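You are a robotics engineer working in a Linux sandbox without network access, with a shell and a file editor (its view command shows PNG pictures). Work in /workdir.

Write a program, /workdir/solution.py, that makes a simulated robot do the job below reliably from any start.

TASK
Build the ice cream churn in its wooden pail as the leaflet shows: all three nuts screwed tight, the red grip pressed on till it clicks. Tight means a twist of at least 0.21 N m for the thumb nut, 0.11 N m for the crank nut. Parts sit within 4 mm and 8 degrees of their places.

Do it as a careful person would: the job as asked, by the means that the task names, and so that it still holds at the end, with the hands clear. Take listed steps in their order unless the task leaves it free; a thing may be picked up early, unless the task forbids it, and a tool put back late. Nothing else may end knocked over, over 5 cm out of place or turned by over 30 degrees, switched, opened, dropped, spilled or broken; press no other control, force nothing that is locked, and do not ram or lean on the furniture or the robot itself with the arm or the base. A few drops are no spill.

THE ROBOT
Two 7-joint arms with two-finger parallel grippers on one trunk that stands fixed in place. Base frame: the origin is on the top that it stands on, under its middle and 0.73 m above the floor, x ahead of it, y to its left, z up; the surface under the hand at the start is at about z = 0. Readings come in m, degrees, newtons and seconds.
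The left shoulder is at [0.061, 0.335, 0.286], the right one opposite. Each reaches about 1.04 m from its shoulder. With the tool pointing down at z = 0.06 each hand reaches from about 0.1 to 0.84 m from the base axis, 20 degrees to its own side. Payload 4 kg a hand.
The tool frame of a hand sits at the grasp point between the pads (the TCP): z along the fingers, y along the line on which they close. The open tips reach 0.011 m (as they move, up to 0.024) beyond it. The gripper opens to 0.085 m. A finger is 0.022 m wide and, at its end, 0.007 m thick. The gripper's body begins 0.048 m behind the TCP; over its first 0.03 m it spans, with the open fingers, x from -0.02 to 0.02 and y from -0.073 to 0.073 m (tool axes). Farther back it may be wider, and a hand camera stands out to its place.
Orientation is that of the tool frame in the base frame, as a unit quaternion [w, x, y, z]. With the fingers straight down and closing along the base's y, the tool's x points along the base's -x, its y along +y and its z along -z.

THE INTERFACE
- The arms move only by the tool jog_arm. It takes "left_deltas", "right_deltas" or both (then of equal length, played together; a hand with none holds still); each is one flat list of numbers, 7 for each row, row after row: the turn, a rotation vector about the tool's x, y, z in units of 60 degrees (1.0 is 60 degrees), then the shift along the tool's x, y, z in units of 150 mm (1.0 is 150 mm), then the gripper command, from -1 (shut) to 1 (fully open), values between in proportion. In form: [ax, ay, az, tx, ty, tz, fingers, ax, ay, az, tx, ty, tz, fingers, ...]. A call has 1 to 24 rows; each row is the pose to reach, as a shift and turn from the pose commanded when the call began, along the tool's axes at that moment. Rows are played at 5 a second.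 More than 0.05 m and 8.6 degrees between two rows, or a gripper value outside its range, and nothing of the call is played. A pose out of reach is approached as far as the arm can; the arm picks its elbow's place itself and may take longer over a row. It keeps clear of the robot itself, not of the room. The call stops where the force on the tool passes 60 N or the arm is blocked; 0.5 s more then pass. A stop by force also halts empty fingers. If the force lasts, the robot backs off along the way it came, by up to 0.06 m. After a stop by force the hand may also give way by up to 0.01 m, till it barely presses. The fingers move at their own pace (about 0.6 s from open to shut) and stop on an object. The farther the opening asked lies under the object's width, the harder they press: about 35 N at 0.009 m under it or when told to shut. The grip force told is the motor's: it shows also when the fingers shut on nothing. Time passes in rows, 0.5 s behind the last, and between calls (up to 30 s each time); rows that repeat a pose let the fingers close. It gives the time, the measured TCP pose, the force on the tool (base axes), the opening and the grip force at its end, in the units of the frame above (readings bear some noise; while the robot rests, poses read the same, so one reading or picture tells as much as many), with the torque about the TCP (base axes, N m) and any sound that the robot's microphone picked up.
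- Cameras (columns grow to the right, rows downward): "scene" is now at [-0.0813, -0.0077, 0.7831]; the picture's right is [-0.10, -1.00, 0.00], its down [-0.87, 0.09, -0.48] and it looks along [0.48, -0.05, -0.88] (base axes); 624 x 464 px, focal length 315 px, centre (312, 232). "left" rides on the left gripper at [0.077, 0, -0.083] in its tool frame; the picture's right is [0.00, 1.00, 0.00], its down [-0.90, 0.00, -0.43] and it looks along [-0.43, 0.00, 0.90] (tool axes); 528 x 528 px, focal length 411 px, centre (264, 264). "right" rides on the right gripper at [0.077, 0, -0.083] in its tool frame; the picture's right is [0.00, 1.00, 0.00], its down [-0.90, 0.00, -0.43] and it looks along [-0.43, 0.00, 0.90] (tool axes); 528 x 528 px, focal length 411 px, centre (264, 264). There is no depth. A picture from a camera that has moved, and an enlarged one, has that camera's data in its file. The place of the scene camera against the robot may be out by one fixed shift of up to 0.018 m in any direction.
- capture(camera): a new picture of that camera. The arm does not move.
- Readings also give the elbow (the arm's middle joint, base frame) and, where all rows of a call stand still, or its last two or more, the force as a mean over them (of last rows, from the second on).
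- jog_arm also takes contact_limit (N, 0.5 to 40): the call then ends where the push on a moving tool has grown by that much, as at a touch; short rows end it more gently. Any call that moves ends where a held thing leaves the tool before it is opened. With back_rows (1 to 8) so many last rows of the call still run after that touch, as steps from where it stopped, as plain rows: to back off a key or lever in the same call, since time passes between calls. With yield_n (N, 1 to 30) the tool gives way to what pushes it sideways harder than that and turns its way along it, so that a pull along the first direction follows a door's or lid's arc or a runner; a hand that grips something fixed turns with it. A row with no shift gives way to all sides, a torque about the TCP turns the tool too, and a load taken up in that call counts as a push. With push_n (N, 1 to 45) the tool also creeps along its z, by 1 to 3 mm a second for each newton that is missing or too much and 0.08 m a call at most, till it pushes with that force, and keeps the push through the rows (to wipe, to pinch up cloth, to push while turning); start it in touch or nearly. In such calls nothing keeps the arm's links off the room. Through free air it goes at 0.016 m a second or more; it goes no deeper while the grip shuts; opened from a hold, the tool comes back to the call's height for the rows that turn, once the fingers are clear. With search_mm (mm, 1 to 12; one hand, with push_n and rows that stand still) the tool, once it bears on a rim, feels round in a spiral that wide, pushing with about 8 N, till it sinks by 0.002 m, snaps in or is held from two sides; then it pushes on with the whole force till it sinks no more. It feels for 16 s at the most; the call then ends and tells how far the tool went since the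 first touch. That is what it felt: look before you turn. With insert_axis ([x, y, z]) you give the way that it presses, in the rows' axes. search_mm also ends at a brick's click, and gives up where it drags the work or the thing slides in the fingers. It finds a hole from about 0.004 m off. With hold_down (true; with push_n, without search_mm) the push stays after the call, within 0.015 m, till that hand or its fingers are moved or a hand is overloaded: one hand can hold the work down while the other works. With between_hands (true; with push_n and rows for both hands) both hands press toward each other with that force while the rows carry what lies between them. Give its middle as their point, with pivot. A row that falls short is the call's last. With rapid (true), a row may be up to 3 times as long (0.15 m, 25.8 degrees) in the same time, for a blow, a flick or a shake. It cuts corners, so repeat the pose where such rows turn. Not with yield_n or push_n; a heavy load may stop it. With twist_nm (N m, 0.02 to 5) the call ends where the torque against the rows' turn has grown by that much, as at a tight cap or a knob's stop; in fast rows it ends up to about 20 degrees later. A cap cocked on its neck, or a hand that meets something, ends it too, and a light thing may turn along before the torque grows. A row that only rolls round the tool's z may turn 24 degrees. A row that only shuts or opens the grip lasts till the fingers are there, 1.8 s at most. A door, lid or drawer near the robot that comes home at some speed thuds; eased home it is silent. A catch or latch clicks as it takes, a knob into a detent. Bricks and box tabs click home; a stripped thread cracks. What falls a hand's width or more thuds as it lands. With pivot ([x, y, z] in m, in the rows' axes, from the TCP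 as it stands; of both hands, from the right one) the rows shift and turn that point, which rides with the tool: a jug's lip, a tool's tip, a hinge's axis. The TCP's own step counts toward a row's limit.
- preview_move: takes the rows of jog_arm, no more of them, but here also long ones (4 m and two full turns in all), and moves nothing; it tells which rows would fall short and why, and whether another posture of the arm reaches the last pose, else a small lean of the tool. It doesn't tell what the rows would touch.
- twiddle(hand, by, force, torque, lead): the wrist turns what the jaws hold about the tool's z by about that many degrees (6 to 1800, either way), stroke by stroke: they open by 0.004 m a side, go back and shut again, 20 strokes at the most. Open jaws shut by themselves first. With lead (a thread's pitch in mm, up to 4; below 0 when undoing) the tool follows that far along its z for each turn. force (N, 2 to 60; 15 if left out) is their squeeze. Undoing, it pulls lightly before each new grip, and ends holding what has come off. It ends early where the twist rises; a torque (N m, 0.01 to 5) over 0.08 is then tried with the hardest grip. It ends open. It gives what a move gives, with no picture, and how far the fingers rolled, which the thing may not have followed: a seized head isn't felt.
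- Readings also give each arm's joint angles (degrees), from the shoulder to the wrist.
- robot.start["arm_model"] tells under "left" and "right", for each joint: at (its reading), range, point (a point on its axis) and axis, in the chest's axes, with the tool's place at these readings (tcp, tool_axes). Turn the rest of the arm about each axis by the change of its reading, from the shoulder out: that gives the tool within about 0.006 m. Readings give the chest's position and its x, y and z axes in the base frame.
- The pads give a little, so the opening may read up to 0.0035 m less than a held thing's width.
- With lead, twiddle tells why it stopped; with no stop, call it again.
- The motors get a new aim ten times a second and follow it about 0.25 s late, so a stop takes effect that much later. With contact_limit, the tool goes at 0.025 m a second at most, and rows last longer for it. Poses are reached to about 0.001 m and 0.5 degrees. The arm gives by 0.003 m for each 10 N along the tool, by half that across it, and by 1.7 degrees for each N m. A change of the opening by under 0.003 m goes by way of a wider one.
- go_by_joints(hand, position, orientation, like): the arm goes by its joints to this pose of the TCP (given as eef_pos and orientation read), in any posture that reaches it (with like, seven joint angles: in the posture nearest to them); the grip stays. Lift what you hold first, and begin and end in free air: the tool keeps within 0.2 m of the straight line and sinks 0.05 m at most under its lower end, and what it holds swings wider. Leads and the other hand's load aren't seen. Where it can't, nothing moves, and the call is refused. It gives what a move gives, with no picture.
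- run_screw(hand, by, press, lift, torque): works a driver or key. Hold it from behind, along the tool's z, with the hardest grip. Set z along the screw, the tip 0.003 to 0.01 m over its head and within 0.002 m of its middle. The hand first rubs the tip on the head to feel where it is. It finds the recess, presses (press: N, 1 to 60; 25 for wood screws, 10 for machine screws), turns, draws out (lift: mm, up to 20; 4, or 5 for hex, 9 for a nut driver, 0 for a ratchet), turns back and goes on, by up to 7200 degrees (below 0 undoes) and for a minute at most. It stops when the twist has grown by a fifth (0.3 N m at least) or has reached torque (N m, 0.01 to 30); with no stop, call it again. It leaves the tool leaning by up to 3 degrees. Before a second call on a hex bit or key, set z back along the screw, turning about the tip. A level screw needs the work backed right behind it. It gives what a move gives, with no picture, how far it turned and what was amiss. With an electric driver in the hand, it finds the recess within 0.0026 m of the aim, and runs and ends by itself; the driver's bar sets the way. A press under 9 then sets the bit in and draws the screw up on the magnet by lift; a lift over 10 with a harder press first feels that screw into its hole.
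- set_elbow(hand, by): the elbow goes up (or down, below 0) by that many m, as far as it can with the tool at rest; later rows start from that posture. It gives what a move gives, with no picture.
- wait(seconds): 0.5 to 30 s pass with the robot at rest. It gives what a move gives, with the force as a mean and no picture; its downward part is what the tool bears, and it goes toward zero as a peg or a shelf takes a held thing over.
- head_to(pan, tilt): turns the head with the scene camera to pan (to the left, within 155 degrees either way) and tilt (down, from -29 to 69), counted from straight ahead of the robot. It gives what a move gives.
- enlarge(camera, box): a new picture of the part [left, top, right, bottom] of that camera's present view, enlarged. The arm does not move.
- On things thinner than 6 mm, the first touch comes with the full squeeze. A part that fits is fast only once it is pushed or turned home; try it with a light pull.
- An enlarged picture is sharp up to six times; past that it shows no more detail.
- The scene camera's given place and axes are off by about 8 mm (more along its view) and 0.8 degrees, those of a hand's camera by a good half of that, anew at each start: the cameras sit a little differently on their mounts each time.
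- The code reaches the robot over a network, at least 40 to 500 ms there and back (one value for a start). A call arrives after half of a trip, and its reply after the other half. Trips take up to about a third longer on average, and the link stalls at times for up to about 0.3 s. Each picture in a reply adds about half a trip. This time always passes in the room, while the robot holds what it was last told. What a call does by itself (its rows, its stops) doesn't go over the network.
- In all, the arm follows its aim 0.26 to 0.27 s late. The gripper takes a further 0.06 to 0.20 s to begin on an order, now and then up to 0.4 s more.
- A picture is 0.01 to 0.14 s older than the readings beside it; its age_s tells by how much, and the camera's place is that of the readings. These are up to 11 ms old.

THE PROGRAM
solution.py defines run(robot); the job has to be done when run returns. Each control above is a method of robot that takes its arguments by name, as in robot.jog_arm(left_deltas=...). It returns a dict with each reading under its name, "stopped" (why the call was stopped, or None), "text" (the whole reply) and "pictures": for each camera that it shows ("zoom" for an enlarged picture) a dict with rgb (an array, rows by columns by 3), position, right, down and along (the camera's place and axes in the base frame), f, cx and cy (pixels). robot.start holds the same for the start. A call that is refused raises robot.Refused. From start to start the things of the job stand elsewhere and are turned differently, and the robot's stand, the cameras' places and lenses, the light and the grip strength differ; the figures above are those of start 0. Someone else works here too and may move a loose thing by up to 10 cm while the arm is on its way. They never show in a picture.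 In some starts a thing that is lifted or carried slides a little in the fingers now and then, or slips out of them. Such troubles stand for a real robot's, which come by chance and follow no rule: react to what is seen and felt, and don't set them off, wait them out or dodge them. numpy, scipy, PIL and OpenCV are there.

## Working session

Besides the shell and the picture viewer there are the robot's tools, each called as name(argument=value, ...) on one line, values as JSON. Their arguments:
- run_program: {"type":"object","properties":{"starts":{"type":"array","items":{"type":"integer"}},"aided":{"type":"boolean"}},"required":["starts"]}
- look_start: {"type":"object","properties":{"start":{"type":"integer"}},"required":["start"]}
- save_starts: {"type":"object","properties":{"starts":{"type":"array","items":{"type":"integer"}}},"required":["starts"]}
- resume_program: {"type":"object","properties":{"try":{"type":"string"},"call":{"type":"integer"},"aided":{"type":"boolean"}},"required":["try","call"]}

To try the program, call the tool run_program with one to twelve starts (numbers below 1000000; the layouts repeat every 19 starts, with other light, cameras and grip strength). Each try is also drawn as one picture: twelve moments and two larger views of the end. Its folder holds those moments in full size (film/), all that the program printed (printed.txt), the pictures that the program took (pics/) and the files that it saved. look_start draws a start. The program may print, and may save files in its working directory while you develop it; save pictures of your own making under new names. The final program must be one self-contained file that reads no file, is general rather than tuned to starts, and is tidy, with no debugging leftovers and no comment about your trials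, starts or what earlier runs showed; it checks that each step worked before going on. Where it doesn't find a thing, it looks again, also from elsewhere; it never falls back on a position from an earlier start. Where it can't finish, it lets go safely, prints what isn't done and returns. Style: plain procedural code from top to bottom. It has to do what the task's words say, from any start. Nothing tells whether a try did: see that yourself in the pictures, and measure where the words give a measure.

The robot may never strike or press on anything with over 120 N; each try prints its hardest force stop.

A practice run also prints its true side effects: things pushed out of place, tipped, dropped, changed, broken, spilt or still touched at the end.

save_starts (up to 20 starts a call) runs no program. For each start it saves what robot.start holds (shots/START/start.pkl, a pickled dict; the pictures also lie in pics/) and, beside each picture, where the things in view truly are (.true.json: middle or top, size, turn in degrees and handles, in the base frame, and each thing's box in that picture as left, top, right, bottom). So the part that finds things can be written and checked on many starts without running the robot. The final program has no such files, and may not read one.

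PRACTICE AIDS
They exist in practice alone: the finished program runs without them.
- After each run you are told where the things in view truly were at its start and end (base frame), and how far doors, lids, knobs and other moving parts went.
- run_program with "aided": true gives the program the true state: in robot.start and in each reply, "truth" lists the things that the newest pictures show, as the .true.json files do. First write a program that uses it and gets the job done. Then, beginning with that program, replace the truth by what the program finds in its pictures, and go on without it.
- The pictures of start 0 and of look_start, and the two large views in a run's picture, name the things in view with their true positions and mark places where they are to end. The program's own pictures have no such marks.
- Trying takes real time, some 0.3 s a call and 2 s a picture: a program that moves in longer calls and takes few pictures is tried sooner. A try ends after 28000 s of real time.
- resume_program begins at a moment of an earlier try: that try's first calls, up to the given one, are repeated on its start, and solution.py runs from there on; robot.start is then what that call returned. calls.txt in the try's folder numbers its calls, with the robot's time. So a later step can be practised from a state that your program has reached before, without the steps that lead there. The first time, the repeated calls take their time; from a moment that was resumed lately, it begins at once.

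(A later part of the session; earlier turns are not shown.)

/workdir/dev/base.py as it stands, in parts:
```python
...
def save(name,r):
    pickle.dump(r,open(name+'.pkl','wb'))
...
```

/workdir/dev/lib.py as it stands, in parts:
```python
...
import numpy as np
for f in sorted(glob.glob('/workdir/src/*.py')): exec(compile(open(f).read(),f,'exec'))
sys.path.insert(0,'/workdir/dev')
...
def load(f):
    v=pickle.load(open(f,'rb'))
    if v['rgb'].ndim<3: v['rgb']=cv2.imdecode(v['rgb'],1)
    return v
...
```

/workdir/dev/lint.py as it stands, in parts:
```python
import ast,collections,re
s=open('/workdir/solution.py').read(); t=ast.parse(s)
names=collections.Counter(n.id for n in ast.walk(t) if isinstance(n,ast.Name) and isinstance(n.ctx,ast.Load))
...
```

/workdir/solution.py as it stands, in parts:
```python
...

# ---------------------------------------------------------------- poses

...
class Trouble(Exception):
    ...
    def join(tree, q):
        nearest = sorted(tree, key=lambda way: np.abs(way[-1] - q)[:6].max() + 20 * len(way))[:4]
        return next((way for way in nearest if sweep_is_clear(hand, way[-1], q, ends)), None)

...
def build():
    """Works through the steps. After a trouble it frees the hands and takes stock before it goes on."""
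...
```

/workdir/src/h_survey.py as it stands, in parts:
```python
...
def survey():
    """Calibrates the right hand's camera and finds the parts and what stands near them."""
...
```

```bash
cd /workdir; cat > dev/build.py <<'EOF'
"""build.py [extra.py] : debug build (extra replaces z_run); build.py final : stripped build"""
import sys,glob,re
arg=sys.argv[1] if len(sys.argv)>1 else None
fs=sorted(glob.glob('/workdir/src/*.py'))
txt=''.join(open(f).read() for f in fs)
if arg=='final':
    txt='\n'.join(l for l in txt.split('\n') if not l.rstrip().endswith('#DBG')).rstrip()+'\n'
    head,rest=txt.split('# ------',1)
    txt=head+'# ------'+re.sub(r'\n+(# -------)',r'\n\n\n\1',rest)
elif arg: txt+='\n\n'+open(arg).read()
open('/workdir/solution.py','w').write(txt)
compile(txt,'solution.py','exec'); print(len(txt.split('\n')),'lines')
EOF
python3 dev/build.py final; python3 dev/lint.py; grep -n -B3 "^# -----" solution.py | cut -c1-90 | head -80; cp solution.py final_v1.py; md5sum solution.py; df -h /workdir | tail -1; free -g | head -2
```

```text
2617 lines
unused []
dups []
undefined []
long []
2617 lines
blank runs 0
13-from scipy.spatial import ConvexHull
14-from scipy.spatial.transform import Rotation
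15-
16:# ---------------------------------------------------------------- poses
--
79-    return float(norm(A[:3, 3] - B[:3, 3]))
80-
81-
82:# ---------------------------------------------------------------- the parts
--
143-                     box(55, 0, 50, 96, -173, -145)]
144-
145-
146:# ---------------------------------------------------------------- solids: edges, hidi
--
242-    return best
243-
244-
245:# ---------------------------------------------------------------- fitting a shape to 
--
375-    return T, support
376-
377-
378:# ---------------------------------------------------------------- the robot
--
546-    return HANDS[1 - HANDS.index(hand)]
547-
548-
549:# ---------------------------------------------------------------- pictures
--
609-    learn_arms(start)
610-
611-
612:# ---------------------------------------------------------------- keeping clear of th
--
726-    return None
727-
728-
729:# ---------------------------------------------------------------- going from place to
--
828-        turn_joints(hand, a, b)
829-
830-
831:# ---------------------------------------------------------------- finding things in p
--
1074-        world["things"] += [dict(new_thing("slat", holder["T"] @ slot), on=holder) fo
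1075-
1076-
1077:# ---------------------------------------------------------------- finding a part tha
--
1198-    return max(found, key=lambda entry: entry[0])
1199-
1200-
1201:# ---------------------------------------------------------------- looking over the t
--
1448-    return [kind for kind in PARTS if len(things(kind)) < PARTS[kind]]
1449-
1450-
1451:# ---------------------------------------------------------------- choosing how to mo
--
1898-    return plan_clearing(blocker, (*reserved, new_thing("hand", T, solids=hand_solids
1899-
1900-
1901:# ---------------------------------------------------------------- looking again
--
2058-    rig["calibrated"].add(hand)
2059-
2060-
2061:# ---------------------------------------------------------------- taking a part and 
--
2356-    put_in(plan)
2357-
2358-
2359:# ---------------------------------------------------------------- turning things abo
--
2520-        raise Trouble("the grip does not click")
2521-
2522-
2523:# ---------------------------------------------------------------- the job
235fc2d076cea04c66d1cc683fd4f4b0  solution.py
/dev/vda        252G  5.8G   76G   8% /
               total        used        free      shared  buff/cache   available
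Mem:               3           0           3           0           0           3
```

run_program(starts=[153,154,157,158,161,162,164], aided=false)

```text
start 153: the program ran to its end; ended at 5238 s after 1563 calls; force stops 0; side effects: none; picture: runs/046_start153/film.png
truly, at the start (base frame, m): churn pail middle [0.336, -0.101, 0.089], turned -90.0 degrees; freezer pack middle [0.483, -0.026, 0.048], turned -94.0 degrees; freezer pack middle [0.475, -0.079, 0.048], turned -173.0 degrees; freezer pack middle [0.479, 0.043, 0.048], turned 42.0 degrees; freezer pack middle [0.494, -0.155, 0.048], turned -140.0 degrees; freezer pack middle [0.502, -0.43, 0.048], turned 136.0 degrees; freezer pack middle [0.49, -0.228, 0.048], turned -69.0 degrees; scraper slat middle [0.37, 0.283, 0.054], turned -22.0 degrees; scraper slat middle [0.355, 0.246, 0.054], turned -22.0 degrees; churn can middle [0.28, 0.133, 0.054], turned -160.0 degrees; churn dasher middle [0.515, 0.198, 0.093], turned -44.0 degrees; can lid middle [0.309, -0.384, 0.014], turned -96.0 degrees; churn bridge middle [0.335, -0.259, 0.008], turned 3.0 degrees; bearing bush middle [0.412, 0.091, 0.01], turned 124.0 degrees; churn crank middle [0.187, -0.354, 0.023], turned -47.0 degrees; thumb nut middle [0.165, 0.016, 0.009], turned -171.0 degrees
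truly, at the end (base frame, m): churn pail middle [0.336, -0.101, 0.089], turned -90.0 degrees; freezer pack middle [0.303, -0.044, 0.06], turned -150.0 degrees; freezer pack middle [0.4, -0.1, 0.06], turned -90.0 degrees; freezer pack middle [0.368, -0.156, 0.06], turned 30.0 degrees; freezer pack middle [0.302, -0.156, 0.06], turned 150.0 degrees; freezer pack middle [0.271, -0.1, 0.06], turned -91.0 degrees; freezer pack middle [0.37, -0.044, 0.06], turned -29.0 degrees; scraper slat middle [0.358, -0.08, 0.066], turned 40.0 degrees; scraper slat middle [0.312, -0.12, 0.066], turned -140.0 degrees; churn can middle [0.335, -0.1, 0.066], turned -174.0 degrees; churn dasher middle [0.335, -0.1, 0.109], turned 41.0 degrees; can lid middle [0.335, -0.099, 0.126], turned -40.0 degrees; churn bridge middle [0.335, -0.101, 0.158], turned 90.0 degrees; bearing bush middle [0.412, 0.091, 0.01], turned 124.0 degrees; churn crank middle [0.187, -0.354, 0.023], turned -47.0 degrees; thumb nut middle [0.165, 0.016, 0.009], turned -171.0 degrees
Looking again: not found: thumb nut.
Looking again: not found: thumb nut.
Looking again: not found: thumb nut.
Looking again: not found: thumb nut.
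Looking again: not found: thumb nut.
Looking again: not found: thumb nut.
Looking again: the thumb nut had to be dragged.
Looking again: not found: thumb nut.
Looking again: not found: thumb nut.
Looking again: not found: thumb nut.
Looking again: not found: thumb nut.
Looking again: not found: thumb nut.
Looking again: the right hand has no place to look from.
Looking again: not found: thumb nut.
Looking again: not found: thumb nut.
Looking again: not found: thumb nut.
Looking again: not found: thumb nut.
Looking again: not found: thumb nut.
Looking again: not found: thumb nut.
Not finished (not found: thumb nut): thumb nut not in place, bush not in place, crank not in place, crank nut not in place, grip not in place, thumb nut not tight, crank nut not tight, grip not pressed on

start 154: the program ran to its end; ended at 1892 s after 733 calls; force stops 0; side effects: none; picture: runs/046_start154/film.png
truly, at the start (base frame, m): churn pail middle [0.268, -0.297, 0.089], turned -170.0 degrees; freezer pack middle [0.37, 0.099, 0.048], turned -47.0 degrees; freezer pack middle [0.468, -0.2, 0.048], turned -11.0 degrees; freezer pack middle [0.476, -0.313, 0.048], turned 25.0 degrees; freezer pack middle [0.429, -0.443, 0.048], turned -81.0 degrees; freezer pack middle [0.5, -0.002, 0.048], turned -101.0 degrees; freezer pack middle [0.494, -0.468, 0.048], turned -56.0 degrees; scraper slat middle [0.41, 0.027, 0.054], turned -10.0 degrees; scraper slat middle [0.403, -0.013, 0.054], turned -10.0 degrees; churn can middle [0.289, -0.042, 0.054], turned 15.0 degrees; churn dasher middle [0.469, -0.122, 0.093], turned -88.0 degrees; can lid middle [0.326, -0.624, 0.014], turned -58.0 degrees; churn bridge middle [0.334, -0.507, 0.008], turned -1.0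 degrees; bearing bush middle [0.612, 0.065, 0.01], turned -123.0 degrees; thumb nut middle [0.299, 0.064, 0.009], turned 138.0 degrees; thumb nut middle [0.173, 0.102, 0.009], turned 62.0 degrees
truly, at the end (base frame, m): churn pail middle [0.314, -0.295, 0.089], turned -150.0 degrees; freezer pack middle [0.346, -0.24, 0.06], turned 150.0 degrees; freezer pack middle [0.38, -0.295, 0.06], turned -89.0 degrees; freezer pack middle [0.28, -0.351, 0.06], turned -30.0 degrees; freezer pack middle [0.249, -0.296, 0.06], turned -90.0 degrees; freezer pack middle [0.345, -0.352, 0.06], turned -150.0 degrees; freezer pack middle [0.282, -0.239, 0.06], turned 30.0 degrees; churn can middle [0.314, -0.295, 0.066], turned 25.0 degrees; churn dasher middle [0.313, -0.295, 0.109], turned -149.0 degrees; can lid middle [0.313, -0.295, 0.126], turned -7.0 degrees; churn bridge middle [0.313, -0.295, 0.158], turned 30.0 degrees; bearing bush middle [0.313, -0.295, 0.163], turned -149.0 degrees; churn crank middle [0.338, -0.279, 0.194], turned 31.0 degrees; thumb nut middle [0.401, -0.245, 0.174], turned 77.0 degrees; thumb nut middle [0.226, -0.346, 0.174], turned -36.0 degrees; crank nut middle [0.312, -0.295, 0.2], turned 45.0 degrees
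Looking again: the dasher is not properly between the fingers.
Looking again: the dasher is not where it was.
Looking again: the dasher is not where it was.
Looking again: the crank is not where it was.
Looking again: the right arm was stopped on its way: stopped (right hand): the held thing left the tool; the commanded pose is now the measured one.
The churn is built.

start 157: the program ran to its end; ended at 228 s after 146 calls; force stops 0; side effects: churn pack is still touched; picture: runs/046_start157/film.png
truly, at the start (base frame, m): churn pail middle [0.28, -0.3, 0.089], turned -90.0 degrees; freezer pack middle [0.429, -0.301, 0.048], turned 159.0 degrees; freezer pack middle [0.456, -0.403, 0.048], turned 179.0 degrees; freezer pack middle [0.503, -0.58, 0.048], turned -114.0 degrees; freezer pack middle [0.356, -0.127, 0.048], turned 67.0 degrees; freezer pack middle [0.432, -0.575, 0.048], turned -168.0 degrees; freezer pack middle [0.147, -0.324, 0.048], turned -34.0 degrees; scraper slat middle [0.347, 0.055, 0.054], turned 5.0 degrees; scraper slat middle [0.35, 0.015, 0.054], turned 5.0 degrees; churn can middle [0.197, -0.069, 0.054], turned -171.0 degrees; churn dasher middle [0.491, 0.038, 0.093], turned 127.0 degrees; can lid middle [0.308, -0.609, 0.014], turned -9.0 degrees; churn bridge middle [0.357, -0.466, 0.008], turned -7.0 degrees; bearing bush middle [0.419, -0.11, 0.01], turned 158.0 degrees; thumb nut middle [0.303, -0.102, 0.009], turned -102.0 degrees; thumb nut middle [0.176, 0.023, 0.009], turned 106.0 degrees
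truly, at the end (base frame, m): churn pail middle [0.28, -0.3, 0.089], turned -90.0 degrees; freezer pack middle [0.429, -0.301, 0.048], turned 159.0 degrees; freezer pack middle [0.503, -0.58, 0.048], turned -114.0 degrees; freezer pack middle [0.356, -0.127, 0.048], turned 67.0 degrees; freezer pack middle [0.432, -0.575, 0.048], turned -168.0 degrees; freezer pack middle [0.15, -0.324, 0.159], turned 12.0 degrees; scraper slat middle [0.347, 0.055, 0.054], turned 5.0 degrees; scraper slat middle [0.35, 0.015, 0.054], turned 5.0 degrees; churn can middle [0.197, -0.069, 0.054], turned -171.0 degrees; churn dasher middle [0.491, 0.038, 0.093], turned 127.0 degrees; can lid middle [0.308, -0.609, 0.014], turned -9.0 degrees; churn bridge middle [0.357, -0.466, 0.008], turned -7.0 degrees; bearing bush middle [0.419, -0.11, 0.01], turned 158.0 degrees; churn crank middle [0.133, -0.477, 0.023], turned -113.0 degrees; thumb nut middle [0.303, -0.102, 0.009], turned -102.0 degrees; thumb nut middle [0.176, 0.023, 0.009], turned 106.0 degrees
Looking again: the pack is not properly between the fingers.
Looking again: the pack is not properly between the fingers.
Looking again: go_by_joints was refused: it found no way there; nothing moved.
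Looking again: go_by_joints was refused: it found no way there; nothing moved.
Looking again: go_by_joints was refused: it found no way there; nothing moved.
Looking again: go_by_joints was refused: it found no way there; nothing moved.
Looking again: go_by_joints was refused: it found no way there; nothing moved.
Looking again: go_by_joints was refused: it found no way there; nothing moved.
Looking again: go_by_joints was refused: it found no way there; nothing moved.
Looking again: go_by_joints was refused: it found no way there; nothing moved.
Looking again: go_by_joints was refused: it found no way there; nothing moved.
Looking again: go_by_joints was refused: it found no way there; nothing moved.
Looking again: go_by_joints was refused: it found no way there; nothing moved.
Not finished (go_by_joints was refused: it found no way there; nothing moved): pack not in place, can not in place, dasher not in place, slat not in place, lid not in place, bridge not in place, thumb nut not in place, bush not in place, crank not in place, crank nut not in place, grip not in place, thumb nut not tight, crank nut not tight, grip not pressed on
The hands are not clear: go_by_joints was refused: it found no way there; nothing moved

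start 158: the program ran to its end; ended at 1723 s after 681 calls; force stops 0; side effects: none; picture: runs/046_start158/film.png
truly, at the start (base frame, m): churn pail middle [0.33, -0.3, 0.089], turned -90.0 degrees; freezer pack middle [0.515, -0.13, 0.048], turned 93.0 degrees; freezer pack middle [0.465, -0.403, 0.048], turned -158.0 degrees; freezer pack middle [0.288, -0.559, 0.048], turned 28.0 degrees; freezer pack middle [0.491, -0.212, 0.048], turned -87.0 degrees; freezer pack middle [0.485, -0.279, 0.048], turned -82.0 degrees; freezer pack middle [0.448, -0.183, 0.048], turned -79.0 degrees; scraper slat middle [0.424, 0.033, 0.054], turned 13.0 degrees; scraper slat middle [0.433, -0.006, 0.054], turned 13.0 degrees; churn can middle [0.305, -0.08, 0.054], turned 151.0 degrees; churn dasher middle [0.574, 0.004, 0.093], turned -56.0 degrees; can lid middle [0.479, -0.612, 0.014], turned 54.0 degrees; churn bridge middle [0.302, -0.462, 0.008], turned -7.0 degrees; bearing bush middle [0.131, -0.037, 0.01], turned -111.0 degrees; churn crank middle [0.163, -0.325, 0.023], turned -141.0 degrees; thumb nut middle [0.408, -0.089, 0.009], turned 145.0 degrees
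truly, at the end (base frame, m): churn pail middle [0.329, -0.3, 0.089], turned -90.0 degrees; freezer pack middle [0.297, -0.244, 0.06], turned 30.0 degrees; freezer pack middle [0.296, -0.356, 0.06], turned 150.0 degrees; freezer pack middle [0.265, -0.3, 0.06], turned 89.0 degrees; freezer pack middle [0.394, -0.3, 0.06], turned -90.0 degrees; freezer pack middle [0.361, -0.356, 0.06], turned 30.0 degrees; freezer pack middle [0.361, -0.244, 0.06], turned 150.0 degrees; churn can middle [0.33, -0.3, 0.066], turned 167.0 degrees; can lid middle [0.33, -0.3, 0.126], turned 89.0 degrees; churn bridge middle [0.33, -0.301, 0.158], turned 90.0 degrees; bearing bush middle [0.33, -0.3, 0.163], turned -77.0 degrees; churn crank middle [0.331, -0.33, 0.194], turned -88.0 degrees; thumb nut middle [0.329, -0.401, 0.174], turned 79.0 degrees; thumb nut middle [0.33, -0.199, 0.174], turned 7.0 degrees; crank nut middle [0.33, -0.3, 0.2], turned -146.0 degrees; crank grip middle [0.333, -0.363, 0.202], turned 16.0 degrees
Looking again: the pack is not properly between the fingers.
Looking again: the can is not where it was.
Looking again: the bush is not where it was.
The churn is built.

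start 161: the program ran to its end; ended at 1510 s after 598 calls; force stops 0; side effects: none; picture: runs/046_start161/film.png
truly, at the start (base frame, m): churn pail middle [0.333, -0.206, 0.089], turned -88.0 degrees; freezer pack middle [0.488, -0.118, 0.048], turned -124.0 degrees; freezer pack middle [0.502, 0.064, 0.048], turned -136.0 degrees; freezer pack middle [0.198, -0.267, 0.048], turned 49.0 degrees; freezer pack middle [0.488, -0.205, 0.048], turned -51.0 degrees; freezer pack middle [0.626, -0.392, 0.048], turned -152.0 degrees; freezer pack middle [0.605, -0.482, 0.048], turned -32.0 degrees; scraper slat middle [0.431, 0.148, 0.054], turned -4.0 degrees; scraper slat middle [0.428, 0.108, 0.054], turned -4.0 degrees; churn can middle [0.342, -0.004, 0.054], turned -85.0 degrees; churn dasher middle [0.465, -0.025, 0.093], turned -90.0 degrees; can lid middle [0.437, -0.53, 0.014], turned -176.0 degrees; churn bridge middle [0.288, -0.382, 0.008], turned -2.0 degrees; bearing bush middle [0.279, 0.103, 0.01], turned -101.0 degrees; churn crank middle [0.258, -0.536, 0.023], turned -99.0 degrees; thumb nut middle [0.183, 0.064, 0.009], turned -84.0 degrees
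truly, at the end (base frame, m): churn pail middle [0.331, -0.206, 0.089], turned -88.0 degrees; freezer pack middle [0.301, -0.263, 0.06], turned 151.0 degrees; freezer pack middle [0.266, -0.209, 0.06], turned -88.0 degrees; freezer pack middle [0.396, -0.205, 0.06], turned 92.0 degrees; freezer pack middle [0.295, -0.151, 0.06], turned 33.0 degrees; freezer pack middle [0.361, -0.15, 0.06], turned -28.0 degrees; freezer pack middle [0.366, -0.261, 0.06], turned 32.0 degrees; scraper slat middle [0.335, -0.236, 0.066], turned -85.0 degrees; scraper slat middle [0.329, -0.174, 0.066], turned 95.0 degrees; churn can middle [0.332, -0.206, 0.066], turned -70.0 degrees; churn dasher middle [0.333, -0.205, 0.109], turned -85.0 degrees; can lid middle [0.333, -0.206, 0.126], turned -121.0 degrees; churn bridge middle [0.332, -0.206, 0.158], turned 92.0 degrees; bearing bush middle [0.333, -0.206, 0.163], turned -152.0 degrees; churn crank middle [0.335, -0.236, 0.194], turned -85.0 degrees; thumb nut middle [0.335, -0.307, 0.174], turned 178.0 degrees
The churn is built.

start 162: the program ran to its end; ended at 1905 s after 699 calls; force stops 0; side effects: none; picture: runs/046_start162/film.png
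truly, at the start (base frame, m): churn pail middle [0.272, -0.058, 0.089], turned -88.0 degrees; freezer pack middle [0.461, 0.235, 0.048], turned -12.0 degrees; freezer pack middle [0.421, 0.033, 0.048], turned -108.0 degrees; freezer pack middle [0.394, -0.049, 0.048], turned -87.0 degrees; freezer pack middle [0.47, 0.026, 0.048], turned -90.0 degrees; freezer pack middle [0.46, -0.237, 0.048], turned -96.0 degrees; freezer pack middle [0.397, -0.313, 0.048], turned -8.0 degrees; scraper slat middle [0.369, 0.289, 0.054], turned 21.0 degrees; scraper slat middle [0.383, 0.251, 0.054], turned 21.0 degrees; churn can middle [0.209, 0.16, 0.054], turned -90.0 degrees; churn dasher middle [0.358, 0.145, 0.093], turned 130.0 degrees; can lid middle [0.29, -0.337, 0.014], turned -77.0 degrees; churn bridge middle [0.289, -0.211, 0.008], turned 1.0 degrees; bearing bush middle [0.123, -0.056, 0.01], turned 128.0 degrees; churn crank middle [0.165, -0.289, 0.023], turned -33.0 degrees; thumb nut middle [0.3, 0.306, 0.009], turned 87.0 degrees
truly, at the end (base frame, m): churn pail middle [0.273, -0.058, 0.089], turned -89.0 degrees; freezer pack middle [0.307, -0.114, 0.06], turned -148.0 degrees; freezer pack middle [0.239, -0.002, 0.06], turned -149.0 degrees; freezer pack middle [0.304, -0.001, 0.06], turned -28.0 degrees; freezer pack middle [0.339, -0.056, 0.06], turned -87.0 degrees; freezer pack middle [0.208, -0.06, 0.06], turned -90.0 degrees; freezer pack middle [0.242, -0.115, 0.06], turned -30.0 degrees; scraper slat middle [0.273, -0.028, 0.066], turned 91.0 degrees; scraper slat middle [0.274, -0.09, 0.066], turned -89.0 degrees; churn can middle [0.273, -0.058, 0.066], turned -90.0 degrees; churn dasher middle [0.273, -0.059, 0.109], turned -89.0 degrees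; can lid middle [0.273, -0.059, 0.126], turned -25.0 degrees; churn bridge middle [0.272, -0.058, 0.158], turned 91.0 degrees; bearing bush middle [0.273, -0.059, 0.163], turned -4.0 degrees; churn crank middle [0.272, -0.029, 0.195], turned 91.0 degrees; thumb nut middle [0.271, 0.043, 0.174], turned 104.0 degrees
Looking again: the right arm was stopped on its way: stopped (right hand): the held thing left the tool; the commanded pose is now the measured one.
Looking again: the right arm was stopped on its way: stopped (right hand): the held thing left the tool; the commanded pose is now the measured one.
Looking again: the grip is not where it was.
The churn is built.

start 164: the program ran to its end; ended at 1476 s after 596 calls; force stops 0; side effects: none; picture: runs/046_start164/film.png
truly, at the start (base frame, m): churn pail middle [0.33, -0.2, 0.089], turned -90.0 degrees; freezer pack middle [0.362, 0.1, 0.048], turned 156.0 degrees; freezer pack middle [0.451, -0.139, 0.048], turned -91.0 degrees; freezer pack middle [0.198, -0.22, 0.048], turned -143.0 degrees; freezer pack middle [0.515, -0.188, 0.048], turned -83.0 degrees; freezer pack middle [0.457, -0.263, 0.048], turned 99.0 degrees; freezer pack middle [0.52, -0.276, 0.048], turned -90.0 degrees; scraper slat middle [0.483, 0.118, 0.054], turned -15.0 degrees; scraper slat middle [0.473, 0.08, 0.054], turned -15.0 degrees; churn can middle [0.33, 0.006, 0.054], turned 94.0 degrees; churn dasher middle [0.458, -0.011, 0.093], turned -92.0 degrees; can lid middle [0.246, -0.514, 0.014], turned -95.0 degrees; churn bridge middle [0.339, -0.35, 0.008], turned 0.0 degrees; bearing bush middle [0.564, 0.08, 0.01], turned 38.0 degrees; churn crank middle [0.368, -0.43, 0.023], turned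 95.0 degrees; thumb nut middle [0.245, 0.032, 0.009], turned 97.0 degrees
truly, at the end (base frame, m): churn pail middle [0.329, -0.203, 0.089], turned -92.0 degrees; freezer pack middle [0.36, -0.26, 0.06], turned -151.0 degrees; freezer pack middle [0.362, -0.148, 0.06], turned 148.0 degrees; freezer pack middle [0.394, -0.205, 0.06], turned -90.0 degrees; freezer pack middle [0.265, -0.2, 0.06], turned -94.0 degrees; freezer pack middle [0.295, -0.257, 0.06], turned -33.0 degrees; freezer pack middle [0.298, -0.145, 0.06], turned -154.0 degrees; scraper slat middle [0.331, -0.235, 0.066], turned -90.0 degrees; scraper slat middle [0.331, -0.173, 0.066], turned 90.0 degrees; churn can middle [0.33, -0.203, 0.066], turned 106.0 degrees; churn dasher middle [0.331, -0.204, 0.109], turned -90.0 degrees; can lid middle [0.331, -0.204, 0.126], turned -27.0 degrees; churn bridge middle [0.33, -0.203, 0.158], turned 88.0 degrees; bearing bush middle [0.331, -0.204, 0.163], turned -13.0 degrees; churn crank middle [0.331, -0.174, 0.195], turned 90.0 degrees; thumb nut middle [0.326, -0.304, 0.174], turned 18.0 degrees
Looking again: the grip is not where it was.
The churn is built.
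```

```bash
cd /workdir; cat runs/046_start157/calls.txt | sed -n 60,150p | cut -c1-200; ls runs/046_start157 runs/046_start157/pics | head -80
```

```text
60 190.8 s capture
61 196.1 s jog_arm
62 196.2 s enlarge
63 197.5 s jog_arm
64 197.6 s capture
65 199.6 s go_by_joints
66 200.8 s go_by_joints
67 201.1 s capture
68 202.5 s go_by_joints
69 202.9 s capture
70 204.3 s go_by_joints
71 205.2 s go_by_joints
72 205.4 s capture
73 206.8 s go_by_joints
74 207.7 s go_by_joints
75 207.9 s capture
76 209.3 s go_by_joints
77 210.3 s go_by_joints
78 210.5 s capture
79 211.8 s go_by_joints
80 212.8 s go_by_joints
81 212.9 s capture
82 214.3 s go_by_joints
83 215.2 s go_by_joints
84 215.4 s capture
85 216.8 s go_by_joints
86 217.7 s go_by_joints
87 217.9 s capture
88 219.2 s go_by_joints
89 220.2 s go_by_joints
90 220.4 s capture
91 221.8 s go_by_joints
92 222.7 s go_by_joints
93 222.9 s capture
94 224.2 s go_by_joints
95 225.2 s go_by_joints
96 225.4 s capture
97 226.7 s go_by_joints
98 227.7 s go_by_joints
runs/046_start157:
calls.txt
film
film.png
pics
printed.txt
solution.py

runs/046_start157/pics:
000_left.json
000_left.png
000_right.json
000_right.png
000_scene.json
000_scene.png
005_right.json
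005_right.png
008_right.json
008_right.png
011_right.json
011_right.png
013_right.json
013_right.png
016_right.json
016_right.png
020_right.json
020_right.png
023_right.json
023_right.png
026_right.json
026_right.png
028_right.json
028_right.png
033_right.json
033_right.png
037_right.json
037_right.png
039_right.json
039_right.png
042_right.json
042_right.png
046_right.json
046_right.png
051_right.json
051_right.png
053_zoom.json
053_zoom.png
056_right.json
056_right.png
058_right.json
058_right.png
059_zoom.json
059_zoom.png
065_zoom.json
065_zoom.png
070_right.json
070_right.png
072_right.json
072_right.png
075_right.json
075_right.png
079_right.json
079_right.png
081_zoom.json
081_zoom.png
083_right.json
083_right.png
091_right.json
091_right.png
097_right.json
097_right.png
104_right.json
104_right.png
111_right.json
111_right.png
119_right.json
119_right.png
126_right.json
126_right.png
133_right.json
```

View /workdir/runs/046_start157/film.png

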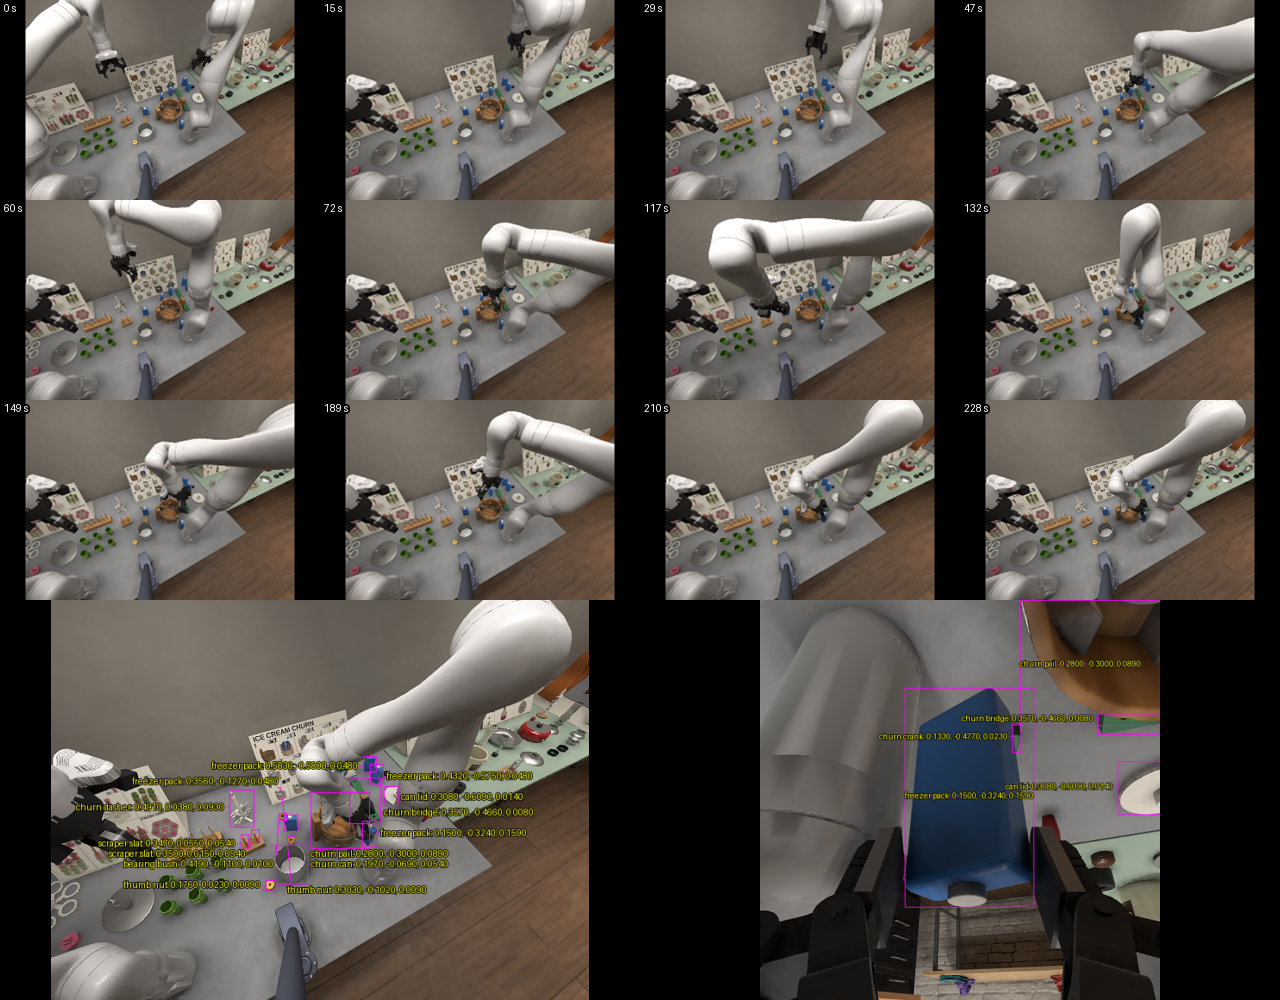

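View /workdir/runs/046_start153/film.png

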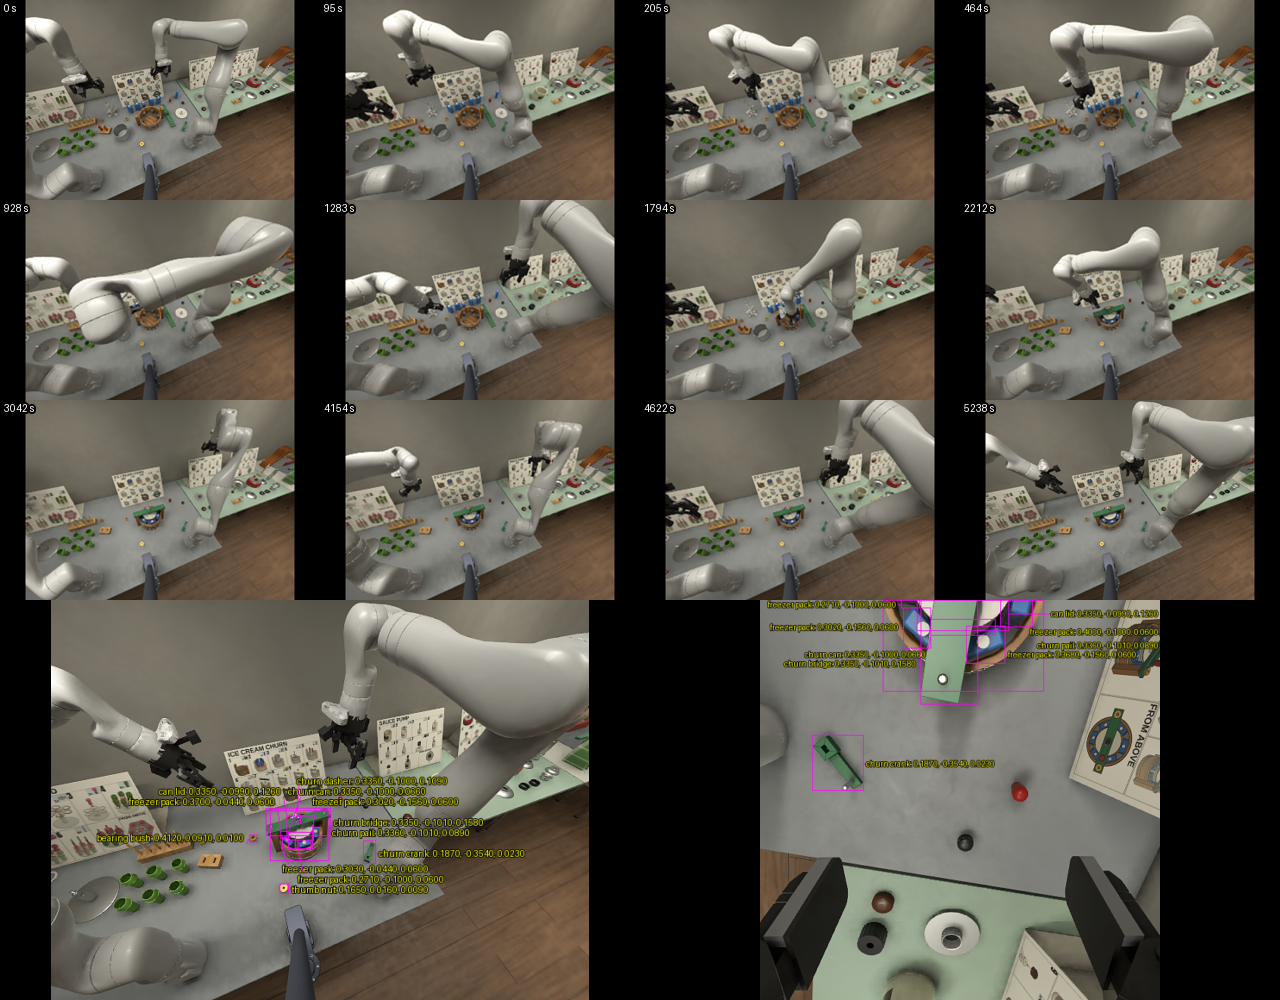

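```bash
cd /workdir; python3 - <<'EOF'
import json,glob
for s in (1,20):
  for f in glob.glob(f'shots/{s}/**/*.true.json',recursive=True):
    d=json.load(open(f)); 
    L=d if isinstance(d,list) else d.get('things',d)
    print(f,[(t.get('name'),t.get('middle')) for t in L if 'nut' in str(t.get('name')) or 'bush' in str(t.get('name'))])
EOF
ls runs | grep -E "start(1|20|39|58|77|96|115|134)$"; for r in runs/*start77 runs/*start20; do grep -i "thumb" $r/log.txt | head -5 | cut -c1-220; done; sed -n 1,66p runs/046_start157/calls.txt | tr '\n' ';'; cat dev/mk.py; cat src/y_debug.py | head -90
```

```text
shots/1/pics/000_scene.true.json [('bearing bush', None), ('thumb nut', None)]
shots/1/pics/000_right.true.json [('bearing bush', None), ('thumb nut', None)]
shots/1/pics/000_left.true.json [('bearing bush', None), ('thumb nut', None)]
shots/20/pics/000_scene.true.json [('bearing bush', None), ('thumb nut', None)]
shots/20/pics/000_right.true.json [('bearing bush', None), ('thumb nut', None)]
shots/20/pics/000_left.true.json [('bearing bush', None), ('thumb nut', None)]
008_start1
030_start20
034_start20
036_start77
039_start77
[183 522s]   refit thumb nut v 183 [0.6  0.03] 0.0 sup 0.85 seen 1.0
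[200 565s]   refit thumb nut v 200 [0.48 0.44] 0.0 sup 0.98 seen 1.0
[229 640s]   refit thumb nut v 229 [0.25 0.37] 0.0 sup 0.95 seen 1.0
[293 800s] PLAN thumb nut right 1.2 at [164.9  16.5   0. ] ypr [-0.  0.  0.] grasp [ 0.   0.  28.6] ypr [-135.    0.    0.] to [ 335.2 -201.2  172.3] ypr [-15.5   0.    0. ] (54, 80, 0, 0, 1.0) (38, 50, 0, 0, 0.0)
[297 810s]   refit thumb nut v 297 [0.48 0.05] 0.0 sup 0.99 seen 1.0
[132 336s]   refit thumb nut v 132 [0.33 0.22] 0.0 sup 1.0 seen 0.78
[125 330s]   refit thumb nut v 125 [ 0.12 -0.26] 0.0 sup 0.99 seen 0.78
[137 352s]   refit thumb nut v 133 [ 0.36 -0.17] 0.0 sup 0.98 seen 1.0
[137 352s]   refit thumb nut v 135 [ 0.08 -0.06] 0.0 sup 0.97 seen 1.0
[148 394s]   refit thumb nut v 148 [-0.14  0.22] 0.0 sup 1.0 seen 1.0
[164 430s]   refit thumb nut v 164 [-0.03 -0.41] 0.0 sup 0.97 seen 1.0
1 1.0 s jog_arm;2 8.6 s go_by_joints;3 10.4 s go_by_joints;4 10.5 s capture;5 15.1 s go_by_joints;6 15.2 s capture;7 20.1 s go_by_joints;8 20.2 s capture;9 23.8 s go_by_joints;10 23.9 s capture;11 29.2 s go_by_joints;12 29.3 s capture;13 37.7 s jog_arm;14 40.8 s go_by_joints;15 40.9 s capture;16 47.3 s go_by_joints;17 47.4 s capture;18 54.6 s go_by_joints;19 54.7 s capture;20 59.3 s go_by_joints;21 59.6 s capture;22 62.9 s go_by_joints;23 65.8 s go_by_joints;24 65.9 s capture;25 69.3 s go_by_joints;26 72.3 s go_by_joints;27 72.4 s capture;28 76.2 s go_by_joints;29 76.2 s capture;30 79.8 s go_by_joints;31 79.9 s capture;32 83.4 s go_by_joints;33 86.3 s go_by_joints;34 86.4 s capture;35 117.5 s jog_arm;36 124.3 s go_by_joints;37 124.4 s capture;38 129.8 s jog_arm;39 129.9 s enlarge;40 131.7 s jog_arm;41 131.8 s capture;42 134.5 s go_by_joints;43 134.6 s capture;44 135.0 s enlarge;45 136.6 s jog_arm;46 141.3 s jog_arm;47 142.3 s jog_arm;48 145.6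 s jog_arm;49 145.7 s enlarge;50 148.2 s jog_arm;51 149.2 s jog_arm;52 152.3 s go_by_joints;53 152.3 s capture;54 155.8 s go_by_joints;55 155.9 s capture;56 157.7 s go_by_joints;57 157.8 s capture;58 188.7 s jog_arm;59 190.7 s go_by_joints;60 190.8 s capture;61 196.1 s jog_arm;62 196.2 s enlarge;63 197.5 s jog_arm;64 197.6 s capture;65 199.6 s go_by_joints;66 200.8 s go_by_joints;"mk.py RUN:N ... : build a solution that resumes at whichever of these states matches, and goes on with the job"
import sys,os
L=[(a.split(':')[0],int(a.split(':')[1])) for a in sys.argv[1:]]
open('/workdir/dev/x_auto.py','w').write(open('/workdir/dev/xr.py').read()+f'''
def run(robot):
    L={L!r}
    def off(e):
        now=pickle.load(open(f'/workdir/runs/{{e[0]}}/s{{e[1]:04d}}.pkl','rb'))[0]['now']
        return sum(np.abs(np.array(now[h+'_joint angles'])-robot.start[h+'_joint angles']).sum() for h in HANDS)
    r,n=min(L,key=off); resume(robot,r,n); say('RESUMED',r,n)
    TEST['t0']=rig['now']['time']
    try:
        build(); print('The churn is built.')
    except Trouble as trouble:
        print(f"Not finished ({{trouble}}):", ", ".join(left_to_do()))
    clear_hands(); say('END')
''')
os.system('python3 /workdir/dev/build.py /workdir/dev/x_auto.py')
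import pickle, time, warnings; warnings.simplefilter("ignore")  #DBG
TEST = {}  #DBG
np.set_printoptions(precision=4, suppress=True, linewidth=200)  #DBG
def say(*a):  #DBG
    with open('log.txt', 'a') as f: print(f"[{rig.get('n', 0)} {rig['now']['time']:.0f}s]", *a, file=f)  #DBG
def show(T): return f"{(T[:3,3]*1e3).round(1)} ypr {Rotation.from_matrix(T[:3,:3]).as_euler('ZYX',degrees=True).round(1)}"  #DBG
def trace(name, arguments, reply):  #DBG
    rig['n'] = rig.get('n', 0) + 1  #DBG
    extra = [l for l in reply['text'].split('\n') if not l.startswith(('left_', 'right_', 'chest', 'head pan', 'time:', 'taken', 'left joints', 'right joints', 'stops so far', 'truth')) and 'cx and cy' not in l]  #DBG
    if extra or reply['stopped']: say('   <', name, {k: v for k, v in arguments.items() if 'deltas' not in k and k not in ('like', 'orientation', 'position')}, ' | '.join(extra)[:400])  #DBG
    if 'truth' in reply: TEST['truth'] = reply['truth']  #DBG
def keep_view(view):  #DBG
    view['n'] = rig['n']  #DBG
    with open(f"v{rig['n']:04d}.pkl", 'wb') as f: pickle.dump(dict(view, cache={}, rgb=cv2.imencode('.jpg', view['rgb'], [1, 97])[1] if TEST.get('jpg', 1) else view['rgb'], now={k: v for k, v in rig['now'].items() if k != 'pictures'}, truth=TEST.get('truth'), things=[(t['kind'], t['state'], t['T'], t['solids'] if t['kind'] not in SHAPES else None) for t in world['things']]), f)  #DBG
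def keep_state(tag=''):  #DBG
    light = lambda v: dict(v, open=None, cache={}, rgb=cv2.imencode('.jpg', v['rgb'], [1, 97])[1])  #DBG
    with open("survey.pkl" if tag == 'survey' else f"s{rig['n']:04d}.pkl", 'wb') as f: pickle.dump(({k: v for k, v in rig.items() if k not in ('robot', 'shapes', 'lens')}, dict(world, views=[light(v) for v in world['views']] if tag == 'survey' else [])), f)  #DBG
    say('STATE', tag)  #DBG
```

```bash
cd /workdir; python3 - <<'EOF'
from PIL import Image
import glob
fs=['051_right','053_zoom','056_right','058_right','059_zoom','065_zoom','070_right','072_right','075_right','079_right','081_zoom','083_right']
W=Image.new('RGB',(4*380,3*380))
for k,f in enumerate(fs):
    W.paste(Image.open(f'runs/046_start157/pics/{f}.png').resize((380,380)),(k%4*380,k//4*380))
W.save('view/a.png')
EOF
```

```text
(no output)
```

View /workdir/view/a.png

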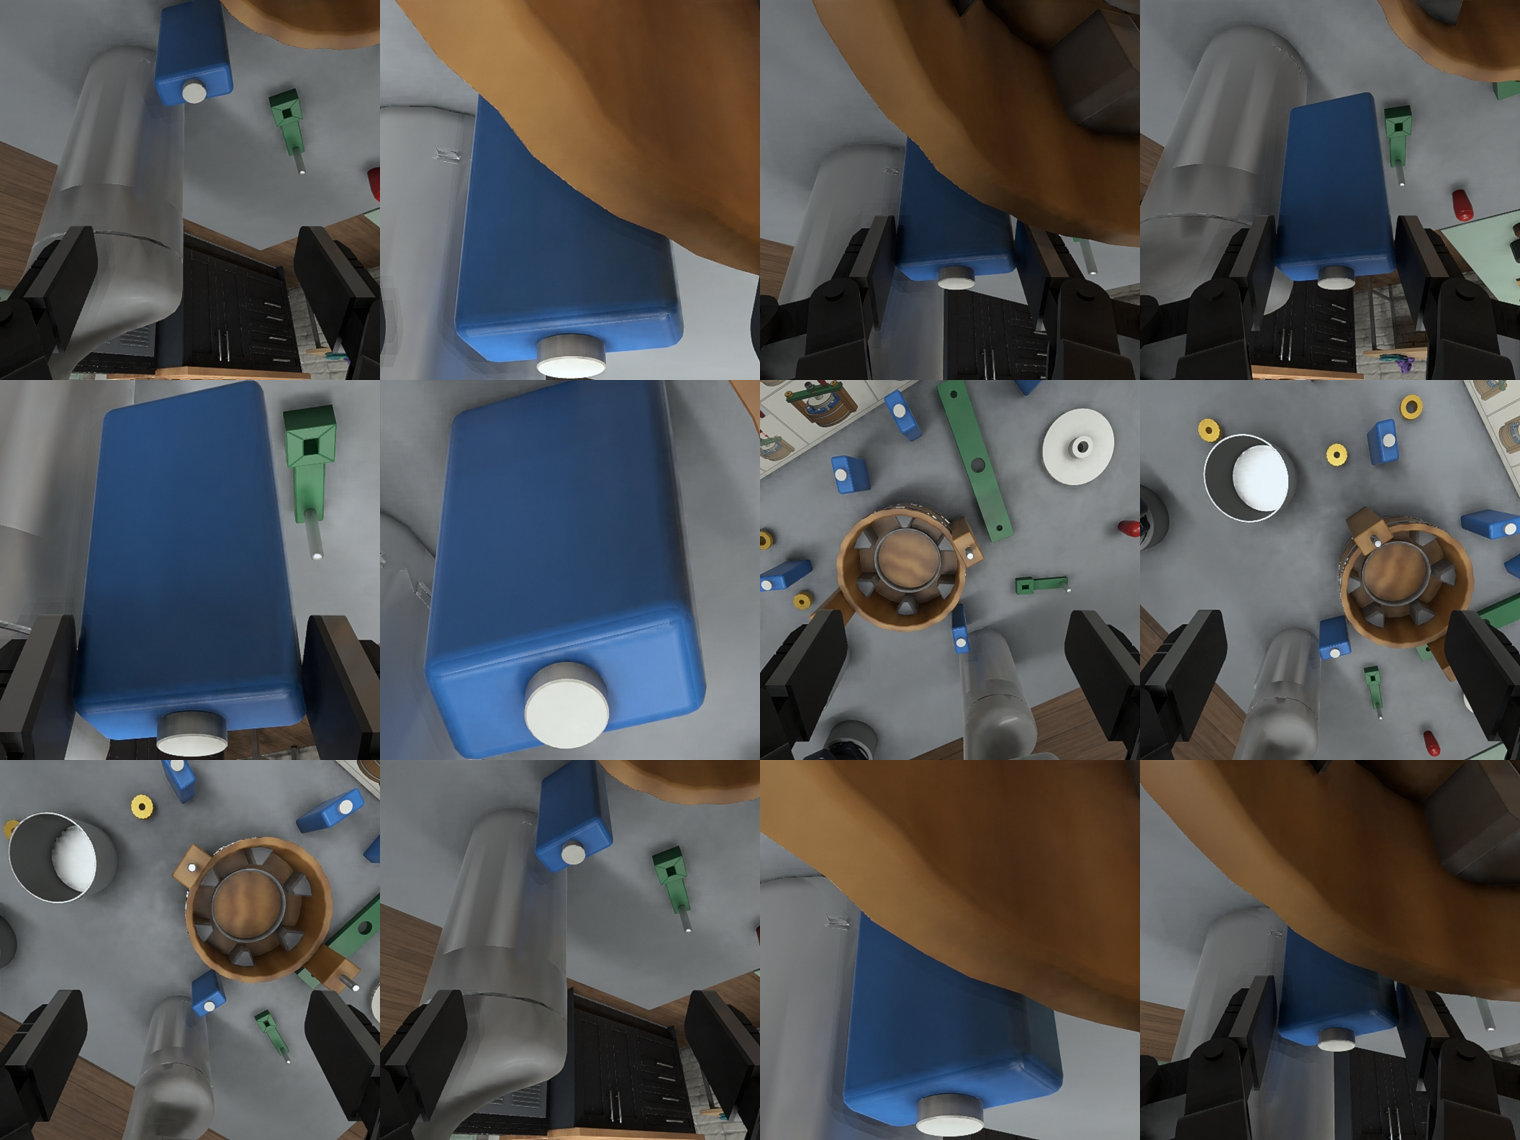

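```bash
cd /workdir; python3 - <<'EOF'
import pickle,numpy as np
for r in ('036_start77','030_start20'):
    try:
        rig,w=pickle.load(open(f'runs/{r}/survey.pkl','rb'))
        print(r,[(t['kind'],t['T'][:3,3].round(3).tolist()) for t in w['things']])
    except Exception as e: print(e)
EOF
for r in runs/*start5 runs/*start43 runs/*start62 runs/*start100; do echo $r; grep "PLAN" $r/log.txt | head -3 | cut -c1-260; done; python3 - <<'EOF'
from PIL import Image
import glob
fs=sorted(glob.glob('/workdir/runs/046_start153/pics/*.png'))
print(len(fs),[f.split('/')[-1] for f in fs[:50]])
fs=[f for f in fs if '000_' not in f][:20]
W=Image.new('RGB',(5*380,4*380))
for k,f in enumerate(fs):
    W.paste(Image.open(f).resize((380,380)),(k%5*380,k//5*380))
W.save('/workdir/view/a.png')
EOF
```

```text
[Errno 2] No such file or directory: 'runs/036_start77/survey.pkl'
[Errno 2] No such file or directory: 'runs/030_start20/survey.pkl'
runs/008_start5
runs/033_start43
[33 83s] PLAN pack right 6.1 at [ 429.  -300.4    0. ] ypr [160.1   0.    0. ] grasp [ -0.  -10.9  91.9] ypr [ 90. -30.   0.] {'gap': 0.0695, 'top': np.float64(0.11199999999999999), 'stop': np.float64(0.0), 'swivel': 0, 'cost': np.float64(0.04769572488115409)}
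runs/035_start62
[31 75s] PLAN pack right 14.6 at [ 148.  -323.9    0. ] ypr [147.   0.   0.] grasp [ -0.  -10.9  91.9] ypr [ 90. -30.   0.] to [ 216.3 -300.5   12. ] ypr [90.  0.  0.] (85, 112, 0, 0, 3.8) (54, 186, 1, 0, 1.8)
[57 166s] PLAN pack right 6.0 at [ 430.5 -301.8    0. ] ypr [154.8   0.    0. ] grasp [ -0.  -10.9  91.9] ypr [ 90. -30.   0.] to [ 217.8 -301.2   12. ] ypr [90.4  0.   0. ] (70, 112, 0, 0, 0.0) (54, 186, 1, 0, 1.8)
[78 218s] PLAN pack right 9.8 at [ 461.  -403.4    0. ] ypr [0.5 0.  0. ] grasp [ -0.  -10.9  91.9] ypr [ 90. -30.   0.] to [ 250.7 -356.7   12. ] ypr [150.4   0.    0. ] (70, 80, 0, 0, 0.0) (54, 186, 13, 0, 5.4)
runs/040_start100
[32 79s] PLAN dasher right 0.0 at [491.6  38.4   0. ] ypr [126.5   0.    0. ] grasp [ -0.   -0.  159.3] ypr [90. -0.  0.] to [256.5  32.4   0. ] ypr [150.   0.   0.] (38, 80, 0, 0, 0.0) (22, 128, 0, 0, 0.0)
[58 164s] PLAN dasher left 13.8 at [455.3  21.5  45.7] ypr [163.7   0.  103.5] grasp [  0.   19.5 148.5] ypr [90. 75. -0.] to [ 431.5 -192.6    0. ] ypr [0. 0. 0.] (38, 121, 0, 0, 1.4) (22, 198, 0, 0, 0.0)
[91 258s] PLAN bush right 0.4 at [ 419.5 -111.8    0. ] ypr [0. 0. 0.] grasp [ 0.  -0.  37.3] ypr [150.  -0.  -0.] to [256.5  32.4   0. ] ypr [90.  0.  0.] (54, 174, 0, 0, 0.0) (38, 128, 0, 0, 0.0)
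631 ['000_left.png', '000_right.png', '000_scene.png', '005_right.png', '008_right.png', '011_right.png', '013_right.png', '016_right.png', '020_right.png', '023_right.png', '026_right.png', '029_right.png', '031_right.png', '034_right.png', '037_right.png', '040_right.png', '042_right.png', '047_zoom.png', '050_zoom.png', '053_zoom.png', '058_right.png', '060_right.png', '063_right.png', '067_right.png', '069_right.png', '072_right.png', '074_right.png', '078_right.png', '080_right.png', '083_right.png', '085_right.png', '089_right.png', '091_right.png', '093_right.png', '096_left.png', '098_left.png', '1000_right.png', '1002_right.png', '1005_zoom.png', '1007_zoom.png', '1009_zoom.png', '100_left.png', '1012_right.png', '1014_right.png', '1016_right.png', '1019_right.png', '1022_zoom.png', '1024_zoom.png', '1026_zoom.png', '1029_right.png']grep: runs/008_start5/log.txt: No such file or directory
```

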